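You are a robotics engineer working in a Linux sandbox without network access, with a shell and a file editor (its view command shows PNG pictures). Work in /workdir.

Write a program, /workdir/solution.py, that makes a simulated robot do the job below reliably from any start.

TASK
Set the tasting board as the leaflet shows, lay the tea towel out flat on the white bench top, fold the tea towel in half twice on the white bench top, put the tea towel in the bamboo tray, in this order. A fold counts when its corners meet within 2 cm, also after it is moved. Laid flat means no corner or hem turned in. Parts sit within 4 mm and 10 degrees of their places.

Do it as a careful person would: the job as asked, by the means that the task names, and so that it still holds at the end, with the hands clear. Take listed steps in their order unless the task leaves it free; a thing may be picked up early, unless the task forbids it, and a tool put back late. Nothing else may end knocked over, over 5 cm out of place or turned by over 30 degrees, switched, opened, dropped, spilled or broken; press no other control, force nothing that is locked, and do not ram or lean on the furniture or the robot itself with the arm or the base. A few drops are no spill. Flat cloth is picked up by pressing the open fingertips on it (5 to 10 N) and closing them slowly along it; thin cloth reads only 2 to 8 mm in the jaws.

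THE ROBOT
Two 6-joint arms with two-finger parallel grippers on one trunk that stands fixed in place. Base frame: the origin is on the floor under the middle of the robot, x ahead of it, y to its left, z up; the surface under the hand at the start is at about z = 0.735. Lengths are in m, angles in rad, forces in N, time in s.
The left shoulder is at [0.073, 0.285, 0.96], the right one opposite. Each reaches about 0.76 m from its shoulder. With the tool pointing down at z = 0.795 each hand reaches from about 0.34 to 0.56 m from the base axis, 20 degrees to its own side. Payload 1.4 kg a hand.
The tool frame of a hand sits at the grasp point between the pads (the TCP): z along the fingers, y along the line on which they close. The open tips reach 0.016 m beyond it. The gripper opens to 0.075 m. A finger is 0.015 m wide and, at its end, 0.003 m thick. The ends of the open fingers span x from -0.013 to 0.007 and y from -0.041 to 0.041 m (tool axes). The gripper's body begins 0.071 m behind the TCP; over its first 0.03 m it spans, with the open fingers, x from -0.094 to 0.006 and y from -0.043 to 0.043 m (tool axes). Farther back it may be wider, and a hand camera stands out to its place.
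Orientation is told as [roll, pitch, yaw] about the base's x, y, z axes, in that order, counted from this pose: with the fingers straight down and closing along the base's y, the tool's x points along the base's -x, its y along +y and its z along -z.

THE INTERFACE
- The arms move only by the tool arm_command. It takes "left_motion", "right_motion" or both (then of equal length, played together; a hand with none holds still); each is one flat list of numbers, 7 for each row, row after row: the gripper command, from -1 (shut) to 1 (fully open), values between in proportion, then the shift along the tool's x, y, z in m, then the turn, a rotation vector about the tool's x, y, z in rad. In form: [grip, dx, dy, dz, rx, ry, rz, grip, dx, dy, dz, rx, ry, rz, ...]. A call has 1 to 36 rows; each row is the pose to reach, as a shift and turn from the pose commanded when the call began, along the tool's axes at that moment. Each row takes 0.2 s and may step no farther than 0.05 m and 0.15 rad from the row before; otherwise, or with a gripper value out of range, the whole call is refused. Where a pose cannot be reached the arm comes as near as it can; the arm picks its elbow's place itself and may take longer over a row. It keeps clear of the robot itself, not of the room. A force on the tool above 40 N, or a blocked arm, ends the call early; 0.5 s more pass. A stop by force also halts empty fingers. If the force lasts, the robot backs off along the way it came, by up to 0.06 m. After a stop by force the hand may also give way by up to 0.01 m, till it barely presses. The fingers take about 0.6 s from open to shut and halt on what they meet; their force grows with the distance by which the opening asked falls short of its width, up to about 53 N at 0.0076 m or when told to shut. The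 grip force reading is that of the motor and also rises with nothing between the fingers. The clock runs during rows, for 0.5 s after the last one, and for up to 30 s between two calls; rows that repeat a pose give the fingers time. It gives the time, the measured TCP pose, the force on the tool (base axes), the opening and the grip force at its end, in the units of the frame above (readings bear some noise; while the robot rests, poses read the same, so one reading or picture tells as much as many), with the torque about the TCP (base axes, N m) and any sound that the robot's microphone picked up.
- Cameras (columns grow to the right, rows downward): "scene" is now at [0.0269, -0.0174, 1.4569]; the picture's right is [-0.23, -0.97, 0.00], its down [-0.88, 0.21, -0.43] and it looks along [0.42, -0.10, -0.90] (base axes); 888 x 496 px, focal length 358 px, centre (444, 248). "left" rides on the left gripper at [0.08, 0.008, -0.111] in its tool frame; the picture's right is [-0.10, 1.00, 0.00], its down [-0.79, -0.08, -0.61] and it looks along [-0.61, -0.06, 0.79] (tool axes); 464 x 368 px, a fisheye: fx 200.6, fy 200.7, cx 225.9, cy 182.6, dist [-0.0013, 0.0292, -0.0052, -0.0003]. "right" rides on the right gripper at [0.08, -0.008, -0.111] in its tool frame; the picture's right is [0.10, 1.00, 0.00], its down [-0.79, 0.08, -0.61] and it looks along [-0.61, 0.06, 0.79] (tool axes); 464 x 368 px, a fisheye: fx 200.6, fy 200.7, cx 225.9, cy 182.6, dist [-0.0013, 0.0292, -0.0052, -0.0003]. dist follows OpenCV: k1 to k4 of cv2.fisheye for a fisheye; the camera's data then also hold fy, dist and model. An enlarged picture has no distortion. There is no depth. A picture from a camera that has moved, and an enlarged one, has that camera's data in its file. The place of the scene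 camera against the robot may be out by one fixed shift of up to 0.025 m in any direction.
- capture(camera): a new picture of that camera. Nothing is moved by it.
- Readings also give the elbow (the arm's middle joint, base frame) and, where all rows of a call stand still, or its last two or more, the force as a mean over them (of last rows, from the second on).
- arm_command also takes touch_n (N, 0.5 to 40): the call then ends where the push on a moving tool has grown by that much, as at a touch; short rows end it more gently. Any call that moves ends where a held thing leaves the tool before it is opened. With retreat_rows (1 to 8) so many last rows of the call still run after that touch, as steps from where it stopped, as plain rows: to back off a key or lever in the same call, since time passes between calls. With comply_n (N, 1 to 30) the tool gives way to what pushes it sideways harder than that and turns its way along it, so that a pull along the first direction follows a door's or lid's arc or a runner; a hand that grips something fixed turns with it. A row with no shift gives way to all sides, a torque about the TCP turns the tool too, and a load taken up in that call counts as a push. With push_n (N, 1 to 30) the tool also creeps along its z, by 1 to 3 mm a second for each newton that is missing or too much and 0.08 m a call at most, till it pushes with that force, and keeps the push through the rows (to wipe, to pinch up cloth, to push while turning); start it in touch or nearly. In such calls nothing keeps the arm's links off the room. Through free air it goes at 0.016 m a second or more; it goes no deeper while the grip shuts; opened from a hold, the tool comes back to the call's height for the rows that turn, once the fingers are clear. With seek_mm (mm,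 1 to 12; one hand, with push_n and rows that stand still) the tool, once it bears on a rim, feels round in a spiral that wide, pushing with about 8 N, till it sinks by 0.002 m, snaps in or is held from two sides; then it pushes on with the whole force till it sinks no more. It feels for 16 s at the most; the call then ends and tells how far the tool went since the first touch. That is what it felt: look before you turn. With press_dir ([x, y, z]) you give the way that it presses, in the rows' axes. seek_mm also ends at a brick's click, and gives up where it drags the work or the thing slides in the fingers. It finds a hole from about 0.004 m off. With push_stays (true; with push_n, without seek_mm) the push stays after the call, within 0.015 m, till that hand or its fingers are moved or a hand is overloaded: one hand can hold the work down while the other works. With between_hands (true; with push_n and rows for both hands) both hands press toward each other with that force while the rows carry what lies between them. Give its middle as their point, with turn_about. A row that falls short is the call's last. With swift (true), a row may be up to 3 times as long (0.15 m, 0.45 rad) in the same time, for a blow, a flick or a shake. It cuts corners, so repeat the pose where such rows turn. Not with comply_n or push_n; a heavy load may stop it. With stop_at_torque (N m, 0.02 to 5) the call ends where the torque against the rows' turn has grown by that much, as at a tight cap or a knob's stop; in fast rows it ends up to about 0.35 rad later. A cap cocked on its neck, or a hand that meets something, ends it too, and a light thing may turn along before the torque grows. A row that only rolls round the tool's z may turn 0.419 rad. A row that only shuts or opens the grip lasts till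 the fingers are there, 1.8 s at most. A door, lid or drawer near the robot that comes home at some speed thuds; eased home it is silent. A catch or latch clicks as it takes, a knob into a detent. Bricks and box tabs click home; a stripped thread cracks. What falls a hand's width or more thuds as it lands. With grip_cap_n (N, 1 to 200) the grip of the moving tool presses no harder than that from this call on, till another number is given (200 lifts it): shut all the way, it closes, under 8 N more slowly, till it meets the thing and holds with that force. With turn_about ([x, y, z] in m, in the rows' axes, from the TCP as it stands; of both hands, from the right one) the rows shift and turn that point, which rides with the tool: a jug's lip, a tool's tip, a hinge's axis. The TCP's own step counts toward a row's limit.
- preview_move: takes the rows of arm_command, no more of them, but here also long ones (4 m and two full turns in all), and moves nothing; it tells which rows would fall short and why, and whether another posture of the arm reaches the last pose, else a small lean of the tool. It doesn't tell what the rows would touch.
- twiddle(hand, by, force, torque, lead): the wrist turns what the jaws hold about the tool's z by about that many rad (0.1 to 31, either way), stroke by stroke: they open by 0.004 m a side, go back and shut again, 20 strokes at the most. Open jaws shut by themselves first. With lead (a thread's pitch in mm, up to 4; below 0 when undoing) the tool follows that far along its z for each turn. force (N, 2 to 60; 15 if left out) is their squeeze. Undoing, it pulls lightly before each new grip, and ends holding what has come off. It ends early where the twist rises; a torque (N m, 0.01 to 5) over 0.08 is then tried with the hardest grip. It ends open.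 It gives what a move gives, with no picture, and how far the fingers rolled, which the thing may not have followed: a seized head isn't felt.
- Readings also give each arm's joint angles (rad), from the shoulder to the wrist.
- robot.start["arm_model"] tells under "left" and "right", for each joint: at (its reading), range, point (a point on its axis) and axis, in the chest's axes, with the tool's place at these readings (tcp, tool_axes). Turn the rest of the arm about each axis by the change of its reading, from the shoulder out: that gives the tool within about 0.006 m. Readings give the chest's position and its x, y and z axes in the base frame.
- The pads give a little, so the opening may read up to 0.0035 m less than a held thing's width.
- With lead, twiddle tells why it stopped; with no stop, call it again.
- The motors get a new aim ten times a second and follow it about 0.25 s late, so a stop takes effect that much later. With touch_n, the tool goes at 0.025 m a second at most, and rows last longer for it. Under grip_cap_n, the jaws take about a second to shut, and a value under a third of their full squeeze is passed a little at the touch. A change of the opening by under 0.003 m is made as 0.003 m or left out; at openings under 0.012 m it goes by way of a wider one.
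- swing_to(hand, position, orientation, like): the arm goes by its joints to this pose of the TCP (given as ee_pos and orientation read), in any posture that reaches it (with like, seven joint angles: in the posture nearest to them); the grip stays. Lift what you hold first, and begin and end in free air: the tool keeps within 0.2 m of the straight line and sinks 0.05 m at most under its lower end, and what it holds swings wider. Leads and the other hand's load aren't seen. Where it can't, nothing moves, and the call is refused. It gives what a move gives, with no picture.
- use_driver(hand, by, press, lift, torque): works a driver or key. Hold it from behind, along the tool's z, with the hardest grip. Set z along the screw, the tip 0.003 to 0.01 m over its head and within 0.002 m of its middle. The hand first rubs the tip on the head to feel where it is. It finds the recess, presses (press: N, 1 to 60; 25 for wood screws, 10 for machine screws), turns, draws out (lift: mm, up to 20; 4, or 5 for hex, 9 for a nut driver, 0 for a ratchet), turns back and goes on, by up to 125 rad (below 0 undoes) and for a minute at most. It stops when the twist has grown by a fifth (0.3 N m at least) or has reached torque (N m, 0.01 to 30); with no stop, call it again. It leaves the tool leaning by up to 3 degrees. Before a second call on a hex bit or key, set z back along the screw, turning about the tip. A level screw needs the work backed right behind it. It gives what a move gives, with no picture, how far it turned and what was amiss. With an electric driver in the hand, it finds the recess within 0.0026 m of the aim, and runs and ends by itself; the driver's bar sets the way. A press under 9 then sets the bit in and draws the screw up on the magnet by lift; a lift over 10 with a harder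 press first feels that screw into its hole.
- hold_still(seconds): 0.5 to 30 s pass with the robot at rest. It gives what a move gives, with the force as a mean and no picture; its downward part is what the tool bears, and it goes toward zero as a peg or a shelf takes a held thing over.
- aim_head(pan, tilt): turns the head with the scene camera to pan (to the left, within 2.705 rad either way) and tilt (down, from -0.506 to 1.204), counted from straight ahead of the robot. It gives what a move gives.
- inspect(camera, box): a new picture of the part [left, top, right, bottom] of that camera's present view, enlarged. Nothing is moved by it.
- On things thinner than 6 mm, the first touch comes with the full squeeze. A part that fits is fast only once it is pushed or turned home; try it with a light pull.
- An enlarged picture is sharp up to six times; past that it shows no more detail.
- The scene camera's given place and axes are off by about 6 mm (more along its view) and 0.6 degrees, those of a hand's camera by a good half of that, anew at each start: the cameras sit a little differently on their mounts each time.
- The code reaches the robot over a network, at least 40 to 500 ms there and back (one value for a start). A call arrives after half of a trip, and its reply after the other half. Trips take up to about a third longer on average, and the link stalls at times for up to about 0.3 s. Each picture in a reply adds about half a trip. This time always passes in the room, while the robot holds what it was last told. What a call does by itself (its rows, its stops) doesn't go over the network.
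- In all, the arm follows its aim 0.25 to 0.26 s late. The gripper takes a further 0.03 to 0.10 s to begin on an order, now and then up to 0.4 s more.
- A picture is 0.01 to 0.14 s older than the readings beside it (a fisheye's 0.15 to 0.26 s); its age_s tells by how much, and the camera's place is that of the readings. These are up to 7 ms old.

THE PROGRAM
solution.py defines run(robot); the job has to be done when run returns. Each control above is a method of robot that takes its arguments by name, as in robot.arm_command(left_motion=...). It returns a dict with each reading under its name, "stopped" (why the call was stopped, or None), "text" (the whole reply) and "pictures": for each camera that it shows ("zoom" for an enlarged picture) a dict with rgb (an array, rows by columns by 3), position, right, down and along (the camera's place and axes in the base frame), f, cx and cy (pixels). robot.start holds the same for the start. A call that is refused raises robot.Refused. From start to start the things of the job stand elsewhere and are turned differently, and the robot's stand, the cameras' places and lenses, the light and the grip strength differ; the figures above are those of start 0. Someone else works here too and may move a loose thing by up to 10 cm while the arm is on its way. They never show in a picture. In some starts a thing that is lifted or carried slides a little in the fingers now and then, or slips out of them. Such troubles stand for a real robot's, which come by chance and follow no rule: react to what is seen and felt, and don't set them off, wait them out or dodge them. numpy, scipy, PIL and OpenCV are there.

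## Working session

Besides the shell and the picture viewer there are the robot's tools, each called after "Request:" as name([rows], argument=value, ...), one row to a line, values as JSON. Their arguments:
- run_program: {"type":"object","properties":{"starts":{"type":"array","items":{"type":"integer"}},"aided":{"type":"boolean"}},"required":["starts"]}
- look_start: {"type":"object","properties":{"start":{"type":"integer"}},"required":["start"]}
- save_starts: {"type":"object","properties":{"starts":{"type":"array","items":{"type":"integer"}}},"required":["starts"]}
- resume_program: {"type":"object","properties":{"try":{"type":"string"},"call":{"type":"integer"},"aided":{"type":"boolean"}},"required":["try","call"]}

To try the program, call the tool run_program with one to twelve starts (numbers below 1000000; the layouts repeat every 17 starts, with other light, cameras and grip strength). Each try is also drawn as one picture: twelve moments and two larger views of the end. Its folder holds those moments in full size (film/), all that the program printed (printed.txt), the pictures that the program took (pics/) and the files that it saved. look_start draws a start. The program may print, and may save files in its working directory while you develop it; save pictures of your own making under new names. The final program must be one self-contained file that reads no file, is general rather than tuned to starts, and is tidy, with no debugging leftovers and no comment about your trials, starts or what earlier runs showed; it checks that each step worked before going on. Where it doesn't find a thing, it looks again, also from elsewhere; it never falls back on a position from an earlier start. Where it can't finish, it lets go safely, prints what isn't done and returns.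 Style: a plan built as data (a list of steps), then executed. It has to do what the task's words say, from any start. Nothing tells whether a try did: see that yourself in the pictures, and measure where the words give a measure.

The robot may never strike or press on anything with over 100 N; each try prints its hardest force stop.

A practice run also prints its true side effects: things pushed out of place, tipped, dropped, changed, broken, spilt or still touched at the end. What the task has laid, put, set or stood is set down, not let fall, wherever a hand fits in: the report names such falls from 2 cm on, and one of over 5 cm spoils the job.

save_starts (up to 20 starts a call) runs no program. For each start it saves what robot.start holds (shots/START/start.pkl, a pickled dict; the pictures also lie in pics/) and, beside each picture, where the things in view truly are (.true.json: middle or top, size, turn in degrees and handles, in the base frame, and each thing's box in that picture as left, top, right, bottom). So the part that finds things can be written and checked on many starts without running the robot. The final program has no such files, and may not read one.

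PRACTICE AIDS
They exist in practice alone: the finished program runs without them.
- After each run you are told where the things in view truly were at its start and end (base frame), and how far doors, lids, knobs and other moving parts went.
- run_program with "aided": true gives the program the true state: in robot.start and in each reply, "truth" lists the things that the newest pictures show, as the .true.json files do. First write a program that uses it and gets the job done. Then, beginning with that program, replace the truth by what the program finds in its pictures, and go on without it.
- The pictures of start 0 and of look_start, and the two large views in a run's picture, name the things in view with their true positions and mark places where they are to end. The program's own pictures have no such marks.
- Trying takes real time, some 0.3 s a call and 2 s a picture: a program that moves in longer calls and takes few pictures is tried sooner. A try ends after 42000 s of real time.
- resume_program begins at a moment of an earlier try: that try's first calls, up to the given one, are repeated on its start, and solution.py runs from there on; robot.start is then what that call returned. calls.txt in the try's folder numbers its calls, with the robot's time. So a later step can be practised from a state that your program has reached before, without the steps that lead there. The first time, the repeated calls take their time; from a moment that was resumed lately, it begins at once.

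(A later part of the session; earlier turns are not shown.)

```bash
cd /workdir/dev; python3 rounds.py 037_start211 037_start213 037_start214 037_start216 037_start217 037_start220; cat seq.py
```

```text
== 037_start211
  330 lay_  0.33->0.55  l:c0@ 31 ln0.0 r:c2@ 12 ln0.8 dia w 4.6 2.2 ap 246
  372 lay_  0.55->0.63  l:c0@ 24 ln0.4 r:c1@ 13 ln0.8 adj w 5.4 2.6 ap 156 stopped in row 4 (left hand):  the right hand's way is out of
  419 lay_  0.63->0.9  l:c3@ 20 ln0.4 r:c2@ 15 ln0.6 adj w 2.5 1.9 ap 228
  458 turnH 0.9->0.85  l:c0@ 23 ln0.2 r:c1@ 16 ln0.4 adj w 2.3 2.8 ap 242
  493 lay_H 0.85->0.98  l:c3@ 25 ln0.1 r:c2@ 20 ln0.1 adj w 2.3 2.2 ap 284
  532 turnH 0.98->0.82  l:c3@ 12 ln0.0 r:c2@ 21 ln0.1 adj w 2.4 2.3 ap 287
  567 lay_H 0.82->0.84  l:c0@ 25 ln0.2 r:c1@ 10 ln0.3 adj w 2.3 0.0 the fingers don't hold the tow
  605 lay_  0.84->0.82  l:c3@ 20 ln0.5 r:c2@ 32 ln0.2 adj w 2.3 3.6 ap 242
  644 lay_  0.82->0.95  l:c0@ 16 ln0.0 r:c1@ 33 ln0.0 adj w 1.9 2.5 ap 240
  683 turnH 0.95->0.74  l:c0@ 41 ln0.0 r:c1@ 33 ln0.0 adj w 2.2 2.4 ap 278
  718 lay_H 0.74->0.92  l:c3@ 27 ln0.0 r:c2@ 19 ln0.0 adj w 2.4 2.2 ap 287
  757 turnH 0.92->0.73  l:c3@ 22 ln0.0 r:c2@ 37 ln0.1 adj w 2.3 2.0 ap 288
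  792 lay_H 0.73->0.97  l:c0@ 23 ln0.0 r:c1@ 14 ln0.1 adj w 2.3 2.0 ap 253
  831 turnH 0.97->0.84  l:c0@ 26 ln0.2 r:c1@  7 ln0.2 adj w 2.2 1.9 ap 254
  866 lay_H 0.84->0.94  l:c3@ 25 ln0.0 r:c2@ 20 ln0.3 adj w 2.5 2.3 ap 284
  905 turnH 0.94->0.73  l:c3@ 15 ln0.0 r:c2@ 39 ln0.1 adj w 2.5 2.2 ap 287
  940 lay_H 0.73->0.77  l:c0@ 21 ln0.3 r:c1@ 14 ln0.3 adj w 2.2 2.4 ap 250
  979 lay_  0.77->0.94  l:c3@ 12 ln0.4 r:c2@ 16 ln0.5 adj w 2.6 2.2 ap 221
 1018 turnH 0.94->0.84  l:c0@ 38 ln0.1 r:c1@ 17 ln0.5 adj w 2.2 2.2 ap 229
 1053 lay_H 0.84->0.78  l:c3@ 29 ln0.5 r:c2@ 22 ln0.0 adj w 2.4 2.6 ap 280
 1092 lay_  0.78->0.62  l:c3@ 18 ln0.0 r:c2@  9 ln0.0 adj w 2.3 4.1 ap 272
 1132 lay_  0.62->0.62  l:c0@ 21 ln0.0 r:c1@ 15 ln0.7 adj w 0.0 3.2 the fingers don't hold the tow
 1167 lay_  0.62->0.64  l:c3@ 63 ln0.0 r:c2@  9 ln0.0 adj w 3.5 3.4 ap 224
 1206 lay_  0.64->0.83  l:c0@ 21 ln0.2 r:c1@ 17 ln0.7 adj w 2.3 2.2 ap 217
 1245 lay_  0.83->0.95  l:c3@ 15 ln0.0 r:c2@  8 ln0.0 adj w 2.4 2.3 ap 229
 1284 turnH 0.95->0.83  l:c3@ 25 ln0.2 r:c2@ 12 ln0.0 adj w 2.3 2.4 ap 277
 1319 lay_H 0.83->0.91  l:c0@ 31 ln0.1 r:c1@ 17 ln0.4 adj w 2.6 2.2 ap 250
 1358 turnH 0.91->0.73  l:c0@ 41 ln0.1 r:c1@ 21 ln0.1 adj w 2.2 2.3 ap 276
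 1393 lay_H 0.73->0.92  l:c3@ 38 ln0.1 r:c2@ 16 ln0.3 adj w 2.0 2.3 ap 266
 1432 turnH 0.92->0.73  l:c3@ 20 ln0.1 r:c2@ 10 ln0.0 adj w 2.2 2.3 ap 287
 1467 lay_H 0.73->0.88  l:c0@ 25 ln0.0 r:c1@ 13 ln0.0 adj w 2.3 2.3 ap 270
 1506 turnH 0.88->0.66  l:c0@ 25 ln0.1 r:c1@ 43 ln0.1 adj w 3.2 2.3 ap 283
 1541 lay_  0.66->0.95  l:c3@ 16 ln0.0 r:c2@ 10 ln0.0 adj w 2.5 2.0 ap 245
 1580 turnH 0.95->0.8  l:c3@ 37 ln0.3 r:c2@ 28 ln0.2 adj w 2.0 2.2 ap 260
 1615 lay_H 0.8->0.96  l:c0@ 26 ln0.0 r:c1@ 13 ln0.5 adj w 2.2 2.2 ap 270
 1654 turnH 0.96->0.78  l:c0@ 33 ln0.1 r:c1@ 21 ln0.2 adj w 1.8 2.2 ap 267
 1689 lay_H 0.78->0.92  l:c3@ 26 ln0.0 r:c2@ 18 ln0.0 adj w 2.4 2.4 ap 290
 1728 turnH 0.92->0.68  l:c3@ 22 ln0.0 r:c2@ 18 ln0.1 adj w 2.3 4.8 ap 288
 1763 lay_H 0.68->0.96  l:c0@ 29 ln0.1 r:c1@ 19 ln0.1 adj w 2.3 2.4 ap 278
== 037_start213
  310 lay_  0.31->0.47  l:c0@ 25 ln0.0 r:c2@  5 ln0.4 dia w 3.2 2.2 ap 273
  353 lay_  0.47->0.47  l:c1@ 16 ln0.3 r:c2@ 14 ln0.0 adj w 2.4 0.0 the fingers don't hold the tow
  388 lay_  0.47->0.63  l:c0@ 24 ln0.4 r:c2@ 15 ln0.2 dia w 3.2 2.2 ap 326
  429 lay_  0.63->0.61  l:c1@ 34 ln0.5 r:c2@ 13 ln0.1 adj w 2.4 0.0 the fingers don't hold the tow
  464 lay_  0.61->0.96  l:c1@ 32 ln0.5 r:c2@ 18 ln0.4 adj w 2.2 2.2 ap 194
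  503 turnH 0.96->0.84  l:c1@ 10 ln0.0 r:c2@ 31 ln0.0 adj w 2.6 2.2 ap 283
  539 lay_H 0.84->0.82  l:c0@ 36 ln0.1 r:c3@ 29 ln0.1 adj w 0.0 1.9 the fingers don't hold the tow
  574 turnH 0.82->0.82  l:c0@ 36 ln0.0 r:c3@ 28 ln0.4 adj w 0.0 2.2 the fingers don't hold the tow
  609 turnH 0.82->0.81  l:c0@ 36 ln0.2 r:c3@ 23 ln0.0 adj w 2.1 3.0 ap 284
  644 lay_H 0.81->0.98  l:c1@  3 ln0.0 r:c2@ 25 ln0.4 adj w 2.4 2.1 ap 275
  683 turnH 0.98->0.84  l:c1@  2 ln0.0 r:c2@ 30 ln0.2 adj w 2.4 2.2 ap 279
  718 lay_H 0.84->0.84  l:c0@ 35 ln0.4 r:c3@ 31 ln0.6 adj w 0.0 2.4 the fingers don't hold the tow
  753 turnH 0.84->0.84  l:c0@ 36 ln0.6 r:c3@ 24 ln0.0 adj w 2.1 2.2 ap 287
  788 lay_H 0.84->0.98  l:c1@ 31 ln0.6 r:c2@ 29 ln0.0 adj w 2.1 2.2 ap 290
  827 turnH 0.98->0.84  l:c1@ 18 ln0.0 r:c2@ 30 ln0.1 adj w 2.6 2.4 ap 287
  862 lay_H 0.84->0.99  l:c0@ 29 ln0.6 r:c3@ 31 ln0.0 adj w 2.1 2.2 ap 292
  901 turnH 0.99->0.86  l:c0@ 34 ln0.0 r:c3@ 33 ln0.1 adj w 2.2 2.2 ap 287
  936 lay_H 0.86->0.95  l:c1@ 36 ln0.0 r:c2@ 37 ln0.4 adj w 2.2 2.1 ap 268
  975 turnH 0.95->0.74  l:c1@ 17 ln0.2 r:c2@ 56 ln0.3 adj w 2.6 2.1 ap 256
 1010 lay_H 0.74->0.75  l:c0@ 32 ln0.0 r:c3@ 32 ln0.1 adj w 0.0 2.2 the fingers don't hold the tow
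 1045 lay_  0.75->0.74  l:c0@ 22 ln0.0 r:c3@ 27 ln0.0 adj w 0.0 2.4 the fingers don't hold the tow
 1080 lay_  0.74->0.73  l:c1@ 34 ln0.4 r:c2@ 50 ln0.4 adj w 4.0 2.6 ap 240
 1119 lay_  0.73->None  l:c0@ 23 ln0.0 r:c3@ 19 ln0.0 adj w 0.0 2.4 the fingers don't hold the tow
== 037_start214
  345 lay_  0.3->0.3  l:c0@ 28 ln0.8 r:c2@ 20 ln0.2 dia w 3.6 3.2 ap 237
  402 lay_  0.3->0.31  l:c1@ 20 ln0.0 r:c2@ 24 ln0.4 adj w 0.0 5.5 the fingers don't hold the tow
  440 lay_  0.31->0.32  l:c1@ 23 ln0.2 r:c2@ 17 ln0.5 adj w 0.0 4.6 the fingers don't hold the tow
  475 lay_  0.32->0.32  l:c1@ 23 ln0.0 r:c2@ 37 ln0.4 adj w 0.0 7.8 the fingers don't hold the tow
  510 lay_  0.32->0.8  l:c1@ 25 ln0.1 r:c2@  7 ln0.4 adj w 2.5 3.0 ap 202 the left hand's way is out of 
  558 lay_  0.8->0.6  l:c0@ 22 ln0.6 r:c3@ 12 ln0.5 adj w 2.5 3.0 ap 191
  597 lay_  0.6->0.87  l:c0@ 29 ln0.0 r:c1@ 30 ln0.5 adj w 2.9 2.5 ap 187
  637 turnH 0.87->0.79  l:c0@  7 ln0.2 r:c1@ 33 ln0.4 adj w 2.7 2.5 ap 238
  672 lay_H 0.79->0.98  l:c3@ 35 ln0.1 r:c2@ 38 ln0.2 adj w 2.5 2.5 ap 273
  769 lay_  0.35->0.34  l:c3@ 71 ln0.0 r:c1@ 17 ln0.6 dia w 2.7 6.5 ap 266
  823 lay_  0.34->0.53  l:c0@  8 ln0.5 r:c1@ 66 ln0.5 adj w 2.3 2.9 ap 299
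  881 lay_  0.53->0.92  l:c3@ 28 ln0.0 r:c2@ 10 ln0.0 adj w 2.3 2.9 ap 226
  920 turnH 0.92->0.78  l:c3@ 52 ln0.0 r:c2@ 21 ln0.0 adj w 4.9 1.7 ap 276
  955 lay_H 0.78->0.92  l:c0@ 37 ln0.1 r:c1@ 41 ln0.1 adj w 2.3 1.9 ap 286
  994 turnH 0.92->0.77  l:c0@ 66 ln0.0 r:c1@ 38 ln0.0 adj w 2.3 3.6 ap 279
 1029 lay_H 0.77->0.94  l:c3@ 37 ln0.0 r:c2@ 37 ln0.1 adj w 2.3 2.3 ap 285
 1068 turnH 0.94->0.76  l:c3@ 28 ln0.4 r:c2@ 56 ln0.0 adj w 2.1 6.5 ap 281
 1103 lay_H 0.76->0.72  l:c0@ 28 ln0.1 r:c1@ 41 ln0.0 adj w 2.5 0.0 the fingers don't hold the tow
 1138 lay_  0.72->0.76  l:c3@ 51 ln0.4 r:c2@ 49 ln0.4 adj w 2.7 3.4 ap 244
 1177 lay_  0.76->0.75  l:c0@ 27 ln0.0 r:c1@ 32 ln0.0 adj w 0.0 2.3 the fingers don't hold the tow
 1212 lay_  0.75->0.64  l:c3@ 53 ln0.5 r:c2@ 58 ln0.5 adj w 3.2 2.9 ap 217
 1251 lay_  0.64->0.83  l:c0@ 20 ln0.0 r:c1@ 12 ln0.1 adj w 3.2 2.5 ap 247
 1290 turnH 0.83->0.67  l:c0@  5 ln0.6 r:c1@ 24 ln0.2 adj w 2.9 2.5 ap 281
 1328 lay_H 0.67->0.97  l:c3@ 33 ln0.1 r:c2@ 42 ln0.1 adj w 2.1 2.5 ap 284
 1367 turnH 0.97->0.83  l:c3@ 14 ln0.6 r:c2@ 42 ln0.0 adj w 2.1 2.5 ap 295
 1411 lay_H 0.83->0.87  l:c0@ 37 ln0.0 r:c1@ 19 ln0.2 adj w 2.5 2.3 ap 282
 1450 turnH 0.87->0.59  l:c0@ 44 ln0.0 r:c1@ 43 ln0.0 adj w 2.1 3.0 ap 286
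 1485 lay_  0.59->0.69  l:c0@ 55 ln0.0 r:c1@ 39 ln0.6 adj w 2.7 2.9 ap 232
 1539 lay_  0.69->0.99  l:c3@ 23 ln0.0 r:c2@ 33 ln0.0 adj w 2.5 2.1 ap 247
 1578 turnH 0.99->0.82  l:c3@ 30 ln0.6 r:c2@ 38 ln0.2 adj w 1.9 2.3 ap 273
 1613 lay_H 0.82->0.93  l:c0@ 34 ln0.0 r:c1@ 18 ln0.2 adj w 2.3 2.3 ap 282
 1652 turnH 0.93->0.74  l:c0@ 35 ln0.0 r:c1@ 33 ln0.0 adj w 1.5 2.3 ap 285
 1687 lay_H 0.74->0.94  l:c3@ 31 ln0.6 r:c2@ 38 ln0.2 adj w 1.7 2.1 ap 290
 1729 lay_  0.94->0.97  l:c0@ 15 ln0.5 r:c1@ 10 ln0.5 adj w 2.1 2.3 ap 236
 1771 turnH 0.97->0.84  l:c3@ 26 ln0.1 r:c2@ 38 ln0.1 adj w 4.9 2.5 ap 282
== 037_start216
  347 lay_  0.28->0.42  l:c0@ 18 ln0.7 r:c2@ 33 ln0.0 dia w 4.3 3.4 ap 220
  393 lay_  0.42->0.5  l:c0@ 20 ln0.2 r:c1@ 21 ln0.8 adj w 3.8 2.2 ap 143 the left hand's way is out of 
  433 lay_  0.5->0.97  l:c3@ 24 ln0.4 r:c2@  9 ln0.8 adj w 2.4 2.0 ap 234
  474 turnH 0.97->0.84  l:c0@ 30 ln0.0 r:c1@ 22 ln0.0 adj w 2.2 2.7 ap 270
  512 lay_H 0.84->0.94  l:c3@ 29 ln0.1 r:c2@ 20 ln0.1 adj w 2.2 2.0 ap 281
  551 turnH 0.94->0.73  l:c3@ 46 ln0.1 r:c2@ 14 ln0.1 adj w 2.2 2.2 ap 284
  586 lay_H 0.73->0.93  l:c0@ 34 ln0.0 r:c1@ 18 ln0.5 adj w 2.2 2.2 ap 274
  637 lay_  0.93->0.98  l:c3@ 24 ln0.5 r:c2@  4 ln0.4 adj w 2.4 2.2 ap 229
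  676 turnH 0.98->0.85  l:c0@ 29 ln0.0 r:c1@  6 ln0.3 adj w 2.2 4.3 ap 271
  714 lay_H 0.85->0.94  l:c3@ 30 ln0.0 r:c2@ 21 ln0.0 adj w 2.2 2.2 ap 288
  753 turnH 0.94->0.9  l:c3@ 22 ln0.6 r:c2@ 20 ln0.0 adj w 0.0 2.2 the fingers don't hold the tow
  809 turnH 0.9->0.86  l:c3@ 32 ln0.0 r:c2@ 11 ln0.3 adj w 0.0 2.4 the fingers don't hold the tow
  850 turnH 0.86->0.84  l:c3@ 36 ln0.4 r:c2@  2 ln0.0 adj w 0.0 4.1 the fingers don't hold the tow
  888 lay_  0.84->0.95  l:c0@ 20 ln0.4 r:c1@  4 ln0.5 adj w 2.2 2.7 ap 227
  933 turnH 0.95->0.77  l:c3@ 29 ln0.0 r:c2@ 32 ln0.0 adj w 2.8 2.2 ap 278
  968 lay_  0.77->0.74  l:c0@ 21 ln0.0 r:c1@ 14 ln0.0 adj w 0.0 2.9 the fingers don't hold the tow
 1003 lay_  0.74->0.78  l:c3@ 17 ln0.4 r:c2@ 31 ln0.5 adj w 9.2 2.9 ap 228
 1042 lay_  0.78->0.76  l:c0@ 24 ln0.0 r:c1@ 12 ln0.0 adj w 0.0 2.8 the fingers don't hold the tow
 1077 lay_  0.76->0.71  l:c3@ 57 ln0.5 r:c2@ 28 ln0.5 adj w 3.2 3.2 ap 209
 1116 lay_  0.71->0.83  l:c0@ 24 ln0.0 r:c1@ 11 ln0.0 adj w 2.2 2.9 ap 202
 1155 lay_  0.83->0.96  l:c3@ 27 ln0.5 r:c2@ 12 ln0.4 adj w 2.1 2.0 ap 230
 1194 turnH 0.96->0.85  l:c0@ 33 ln0.0 r:c1@  9 ln0.0 adj w 3.5 8.7 ap 282
 1230 lay_H 0.85->0.85  l:c3@ 33 ln0.1 r:c2@ 18 ln0.1 adj w 0.0 2.2 the fingers don't hold the tow
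 1265 turnH 0.85->None  l:c3@ 30 ln0.4 r:c2@ 20 ln0.4 adj w 0.0 2.4 the fingers don't hold the tow
== 037_start217
  300 lay_  0.32->0.44  l:c0@ 19 ln0.0 r:c2@ 23 ln0.1 dia w 3.6 2.5 ap 273
  342 lay_  0.44->0.82  l:c1@ 13 ln0.0 r:c2@ 17 ln0.3 adj w 2.5 2.5 ap 198
  381 lay_  0.82->0.97  l:c0@ 10 ln0.5 r:c1@  7 ln0.6 adj w 2.0 2.3 ap 240
  421 turnH 0.97->0.8  l:c0@ 25 ln0.1 r:c1@ 28 ln0.1 adj w 2.3 2.2 ap 295
  457 lay_H 0.8->0.98  l:c3@ 17 ln0.1 r:c2@ 27 ln0.1 adj w 2.1 2.3 ap 288
  496 turnH 0.98->0.85  l:c3@  8 ln0.0 r:c2@ 27 ln0.1 adj w 2.5 4.8 ap 291
  531 lay_H 0.85->0.95  l:c0@ 19 ln0.0 r:c1@ 27 ln0.0 adj w 2.3 2.3 ap 295
== 037_start220
  257 lay_  0.34->0.56  l:c0@ 24 ln0.0 r:c2@ 14 ln0.2 dia w 6.6 2.0 ap 276
  306 lay_  0.56->0.88  l:c1@ 47 ln0.0 r:c2@ 26 ln0.0 adj w 2.3 1.7 ap 221
  345 turnH 0.88->0.84  l:c1@  5 ln0.1 r:c2@ 29 ln0.0 adj w 2.0 2.3 ap 259
  380 lay_H 0.84->0.88  l:c0@ 32 ln0.1 r:c3@ 34 ln0.1 adj w 2.3 2.3 ap 284
  419 turnH 0.88->0.67  l:c0@ 16 ln0.1 r:c3@ 55 ln0.1 adj w 2.6 2.0 ap 282
  454 lay_H 0.67->0.98  l:c1@  5 ln0.3 r:c2@ 33 ln0.3 adj w 2.0 2.3 ap 255
  493 turnH 0.98->0.86  l:c1@ 15 ln0.1 r:c2@ 36 ln0.3 adj w 7.9 2.3 ap 283
  535 lay_H 0.86->0.95  l:c0@ 27 ln0.0 r:c3@ 32 ln0.1 adj w 5.3 2.0 ap 285
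  574 turnH 0.95->0.71  l:c0@ 61 ln0.0 r:c3@ 49 ln0.1 adj w 2.3 2.3 ap 294
  609 lay_H 0.71->0.98  l:c1@ 19 ln0.0 r:c2@ 33 ln0.5 adj w 2.3 2.3 ap 273
  648 turnH 0.98->0.85  l:c1@ 12 ln0.1 r:c2@ 36 ln0.3 adj w 2.0 2.6 ap 270
  683 lay_H 0.85->0.96  l:c0@ 30 ln0.0 r:c3@ 34 ln0.1 adj w 2.3 2.3 ap 283
  722 turnH 0.96->0.8  l:c0@  9 ln0.1 r:c3@ 40 ln0.1 adj w 7.3 4.3 ap 280
  757 lay_H 0.8->0.92  l:c1@ 15 ln0.0 r:c2@ 33 ln0.0 adj w 2.0 2.3 ap 276
  796 turnH 0.92->0.7  l:c1@ 27 ln0.0 r:c2@ 40 ln0.1 adj w 2.3 2.6 ap 287
  831 lay_H 0.7->0.89  l:c0@ 29 ln0.3 r:c3@ 31 ln0.5 adj w 2.3 2.3 ap 282
  870 turnH 0.89->0.74  l:c0@ 37 ln0.0 r:c3@ 51 ln0.1 adj w 2.6 2.3 ap 291
  905 lay_H 0.74->0.92  l:c1@ 12 ln0.0 r:c2@ 35 ln0.5 adj w 2.3 4.0 ap 272
  944 turnH 0.92->0.71  l:c1@ 28 ln0.0 r:c2@ 58 ln0.1 adj w 2.3 2.0 ap 287
  979 lay_H 0.71->0.9  l:c0@ 29 ln0.0 r:c3@ 31 ln0.1 adj w 2.3 2.3 ap 288 the towel doesn't come out fla
 1024 turnH 0.9->0.64  l:c0@ 37 ln0.0 r:c3@ 52 ln0.1 adj w 2.3 2.3 ap 288
 1059 lay_H 0.64->0.9  l:c1@ 12 ln0.0 r:c2@ 34 ln0.0 adj w 2.0 2.3 ap 281
 1098 turnH 0.9->0.7  l:c1@ 39 ln0.0 r:c2@ 36 ln0.1 adj w 2.3 2.0 ap 281
 1133 lay_H 0.7->0.85  l:c0@ 32 ln0.0 r:c3@ 30 ln0.0 adj w 2.0 2.3 ap 288
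 1172 turnH 0.85->0.62  l:c0@ 15 ln0.1 r:c3@ 66 ln0.1 adj w 8.9 2.0 ap 288
 1207 lay_  0.62->0.67  l:c0@ 59 ln0.6 r:c3@ 68 ln0.2 adj w 2.6 2.6 ap 238
 1246 lay_  0.67->0.7  l:c0@ 39 ln0.5 r:c3@ 61 ln0.1 adj w 3.6 2.3 ap 253
 1285 lay_  0.7->0.93  l:c1@ 35 ln0.0 r:c2@ 23 ln0.0 adj w 2.3 2.3 ap 221
 1324 turnH 0.93->0.93  l:c1@ 10 ln0.0 r:c2@ 43 ln0.0 adj w 2.3 0.0 the fingers don't hold the tow
 1359 turnH 0.93->0.74  l:c1@ 45 ln0.0 r:c2@ 64 ln0.0 adj w 2.3 2.0 ap 264
 1394 lay_H 0.74->0.92  l:c0@ 28 ln0.2 r:c3@ 34 ln0.0 adj w 2.3 5.0 ap 280
 1433 turnH 0.92->0.73  l:c0@ 56 ln0.0 r:c3@ 41 ln0.1 adj w 2.3 2.3 ap 287
 1468 lay_H 0.73->0.97  l:c1@ 33 ln0.0 r:c2@ 32 ln0.5 adj w 2.3 2.0 ap 286
 1507 turnH 0.97->0.84  l:c1@ 21 ln0.0 r:c2@ 36 ln0.5 adj w 2.0 2.0 ap 282
 1542 lay_H 0.84->0.93  l:c0@ 29 ln0.0 r:c3@ 28 ln0.1 adj w 2.3 2.3 ap 288
 1581 turnH 0.93->0.72  l:c0@ 56 ln0.0 r:c3@ 40 ln0.0 adj w 2.3 2.3 ap 290
 1616 lay_H 0.72->0.93  l:c1@ 26 ln0.1 r:c2@ 34 ln0.0 adj w 2.3 2.3 ap 285
 1655 turnH 0.93->0.9  l:c1@ 46 ln0.0 r:c2@ 48 ln0.0 adj w 2.3 0.0 the fingers don't hold the tow
 1690 turnH 0.9->0.7  l:c1@ 50 ln0.2 r:c2@ 57 ln0.4 adj w 2.3 2.3 ap 276
from t30 import *
# seq.py cols size RUN:n,n  or RUN (all 'gaps' looks): top-down with square
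ims=[]
for a in sys.argv[3:]:
    run,*ns=a.split(':'); run=run if '*' in run else run+'*'; V=views(run); L=[l.split() for l in open(glob.glob(f'/workdir/runs/{run}')[0]+'/dbg.txt')]
    looks=[int(w[0]) for w in L if w[2:4]==['TRUE','look']]
    for k in ([min(looks,key=lambda k:abs(k-int(n))) for n in ns[0].split(',')] if ns else looks):
        t=towel_truth(V[k]); v=view_of(V[k]); c=cloth_of(v)
        ims.append(picture(v,c,None,[],f"{run.strip('*')[-3:]} {k} {t and t.get('lies_open')}",t and t['own_corners'],int(sys.argv[2])))
mont(ims,'../pics/a.png',int(sys.argv[1]),1)
```

```bash
cd /workdir/dev; python3 seq.py 6 300 037_start220:306,345,380,419,454,493,535,574,609,648,683,722,757,796,831,870,905,944,979,1024,1059,1098,1133,1172
```

```text
(no output)
```

View /workdir/pics/a.png

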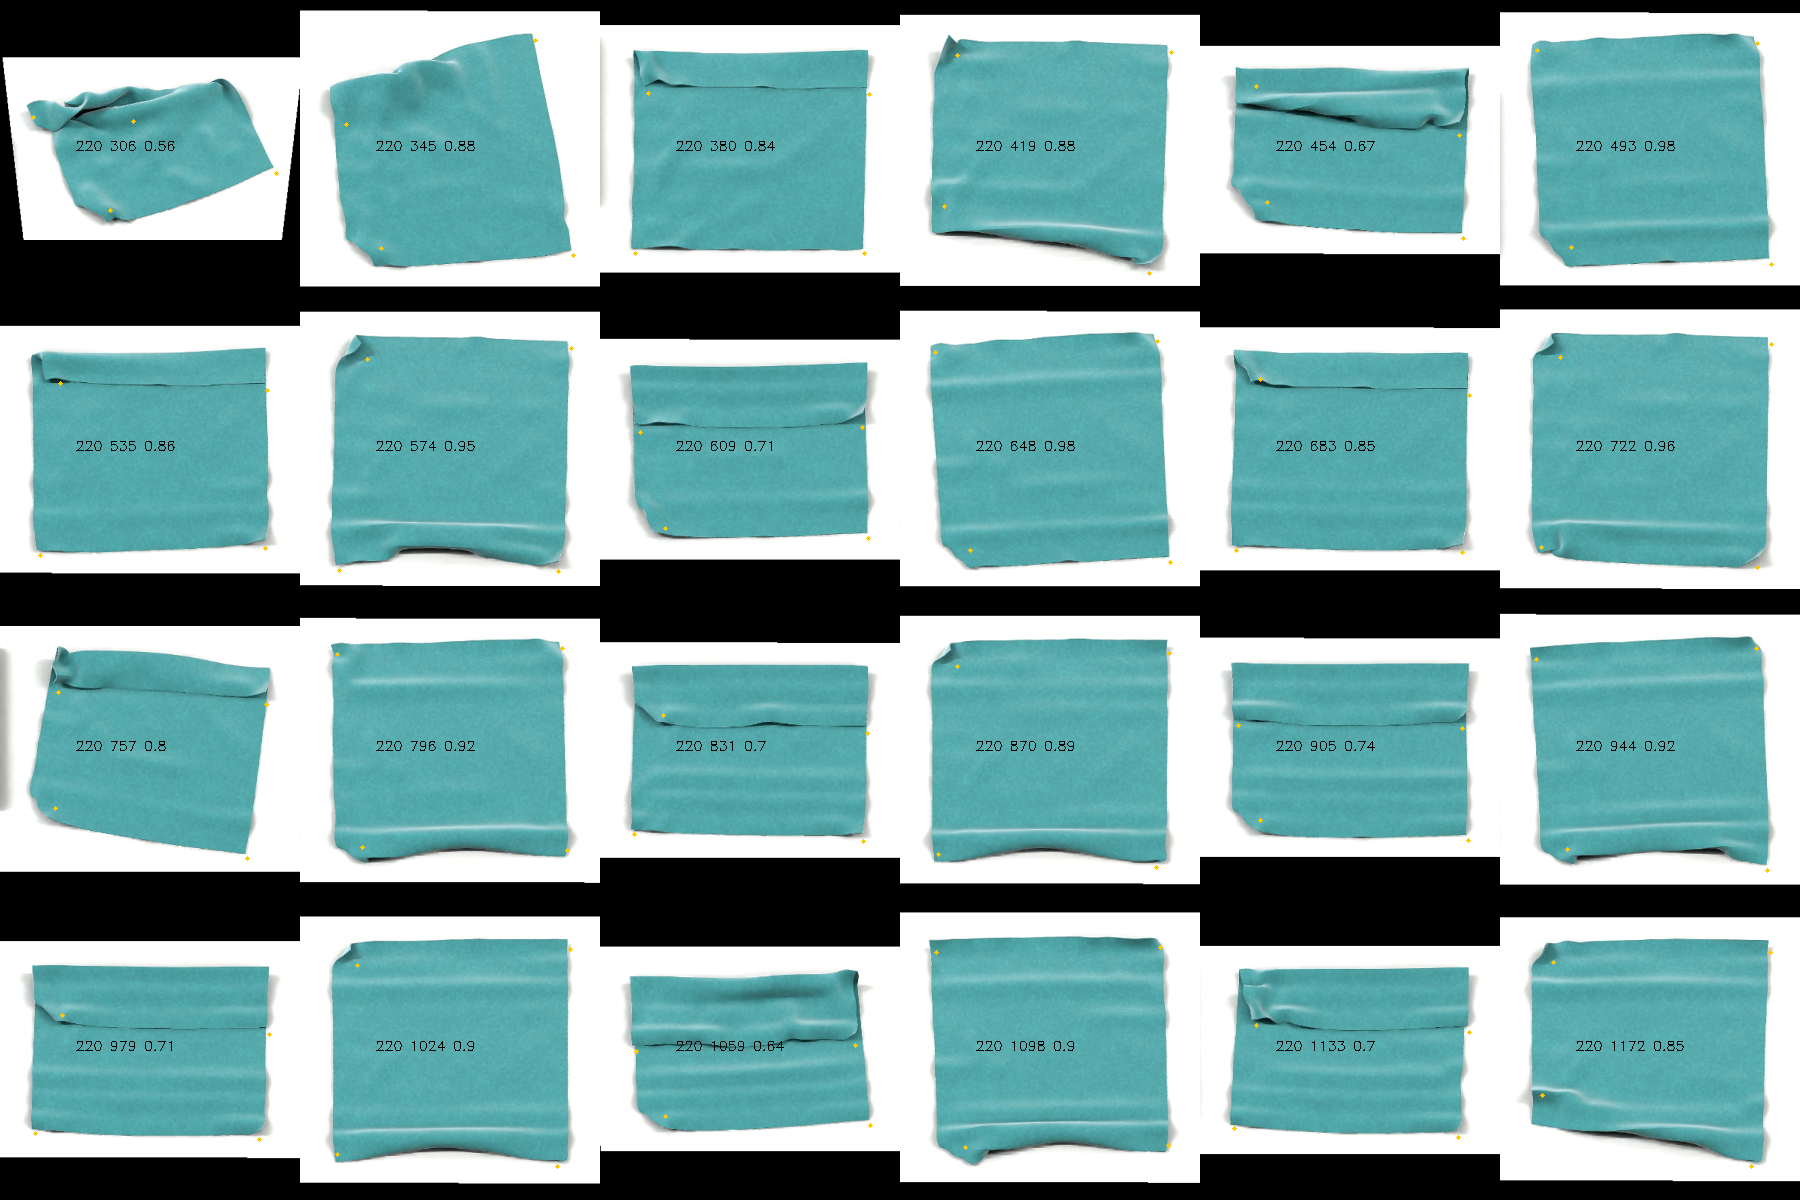

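```bash
cd /workdir/dev; python3 seq.py 6 300 037_start204:329,371,410,467,512,551,593,645,684,723,762,809,852,892,927,966,1005,1049,1089,1124,1159,1194,1229,1258
```

```text
(no output)
```

View /workdir/pics/a.png

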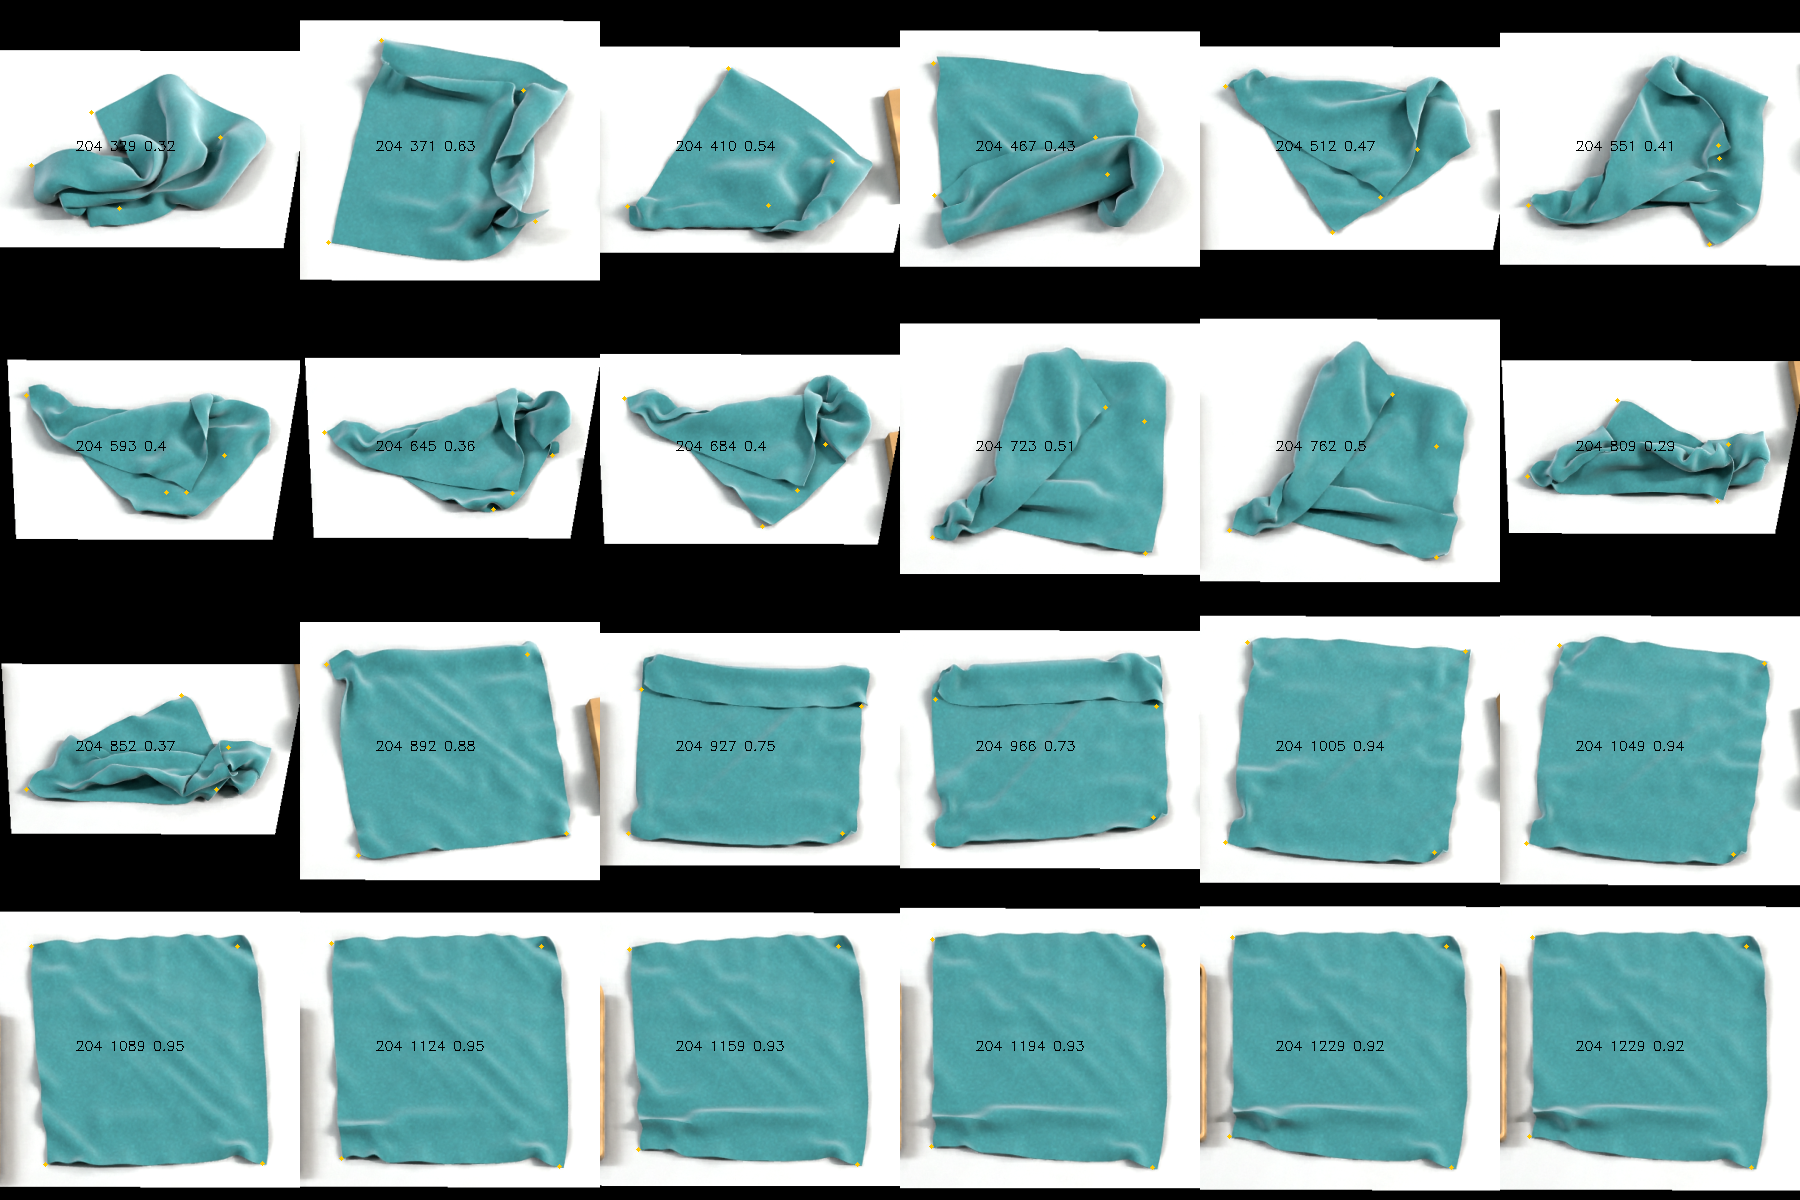

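```bash
cd /workdir; ls runs | tr '\n' ' ' | cut -c1-3000
```

```text
002_start0 003_start0 004_start3 005_start9 006_start10 006_start14 006_start9 007_start2 008_start17 008_start18 008_start19 008_start20 008_start22 008_start24 008_start25 008_start27 008_start28 008_start30 008_start32 008_start33 009_start3 010_start10 010_start16 010_start2 010_start3 010_start4 010_start5 010_start6 010_start9 011_start12 011_start21 011_start23 011_start26 011_start29 011_start34 011_start37 011_start39 011_start43 011_start51 011_start60 011_start68 015_start0 015_start17 016_start171 016_start172 016_start173 016_start174 016_start175 016_start176 016_start177 016_start180 016_start181 016_start183 016_start184 016_start185 017_start188 017_start189 017_start190 017_start191 017_start192 017_start193 017_start194 017_start197 017_start198 017_start200 017_start201 017_start202 018_start188 018_start189 018_start190 018_start191 018_start192 018_start193 018_start194 018_start197 018_start198 018_start200 018_start201 018_start202 019_start198 020_start184 021_start198 022_start198 023_start198 024_start198 025_start198 026_start198 027_start184 028_start184 029_start192 030_start192 031_start192 032_start192 033_start192 034_start192 035_start184 036_start184 037_start204 037_start205 037_start206 037_start207 037_start208 037_start210 037_start211 037_start213 037_start214 037_start216 037_start217 037_start220 
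```

```bash
cd /workdir/dev; python3 seq.py 6 300 037_start213:310,353,388,429,464,503,539,644,683,718,827,862,901,936,975 037_start216:347,393,433,474,512,551,586,637,676,714,753,933,1194 037_start208:420,463 | head
```

```text
(no output)
```

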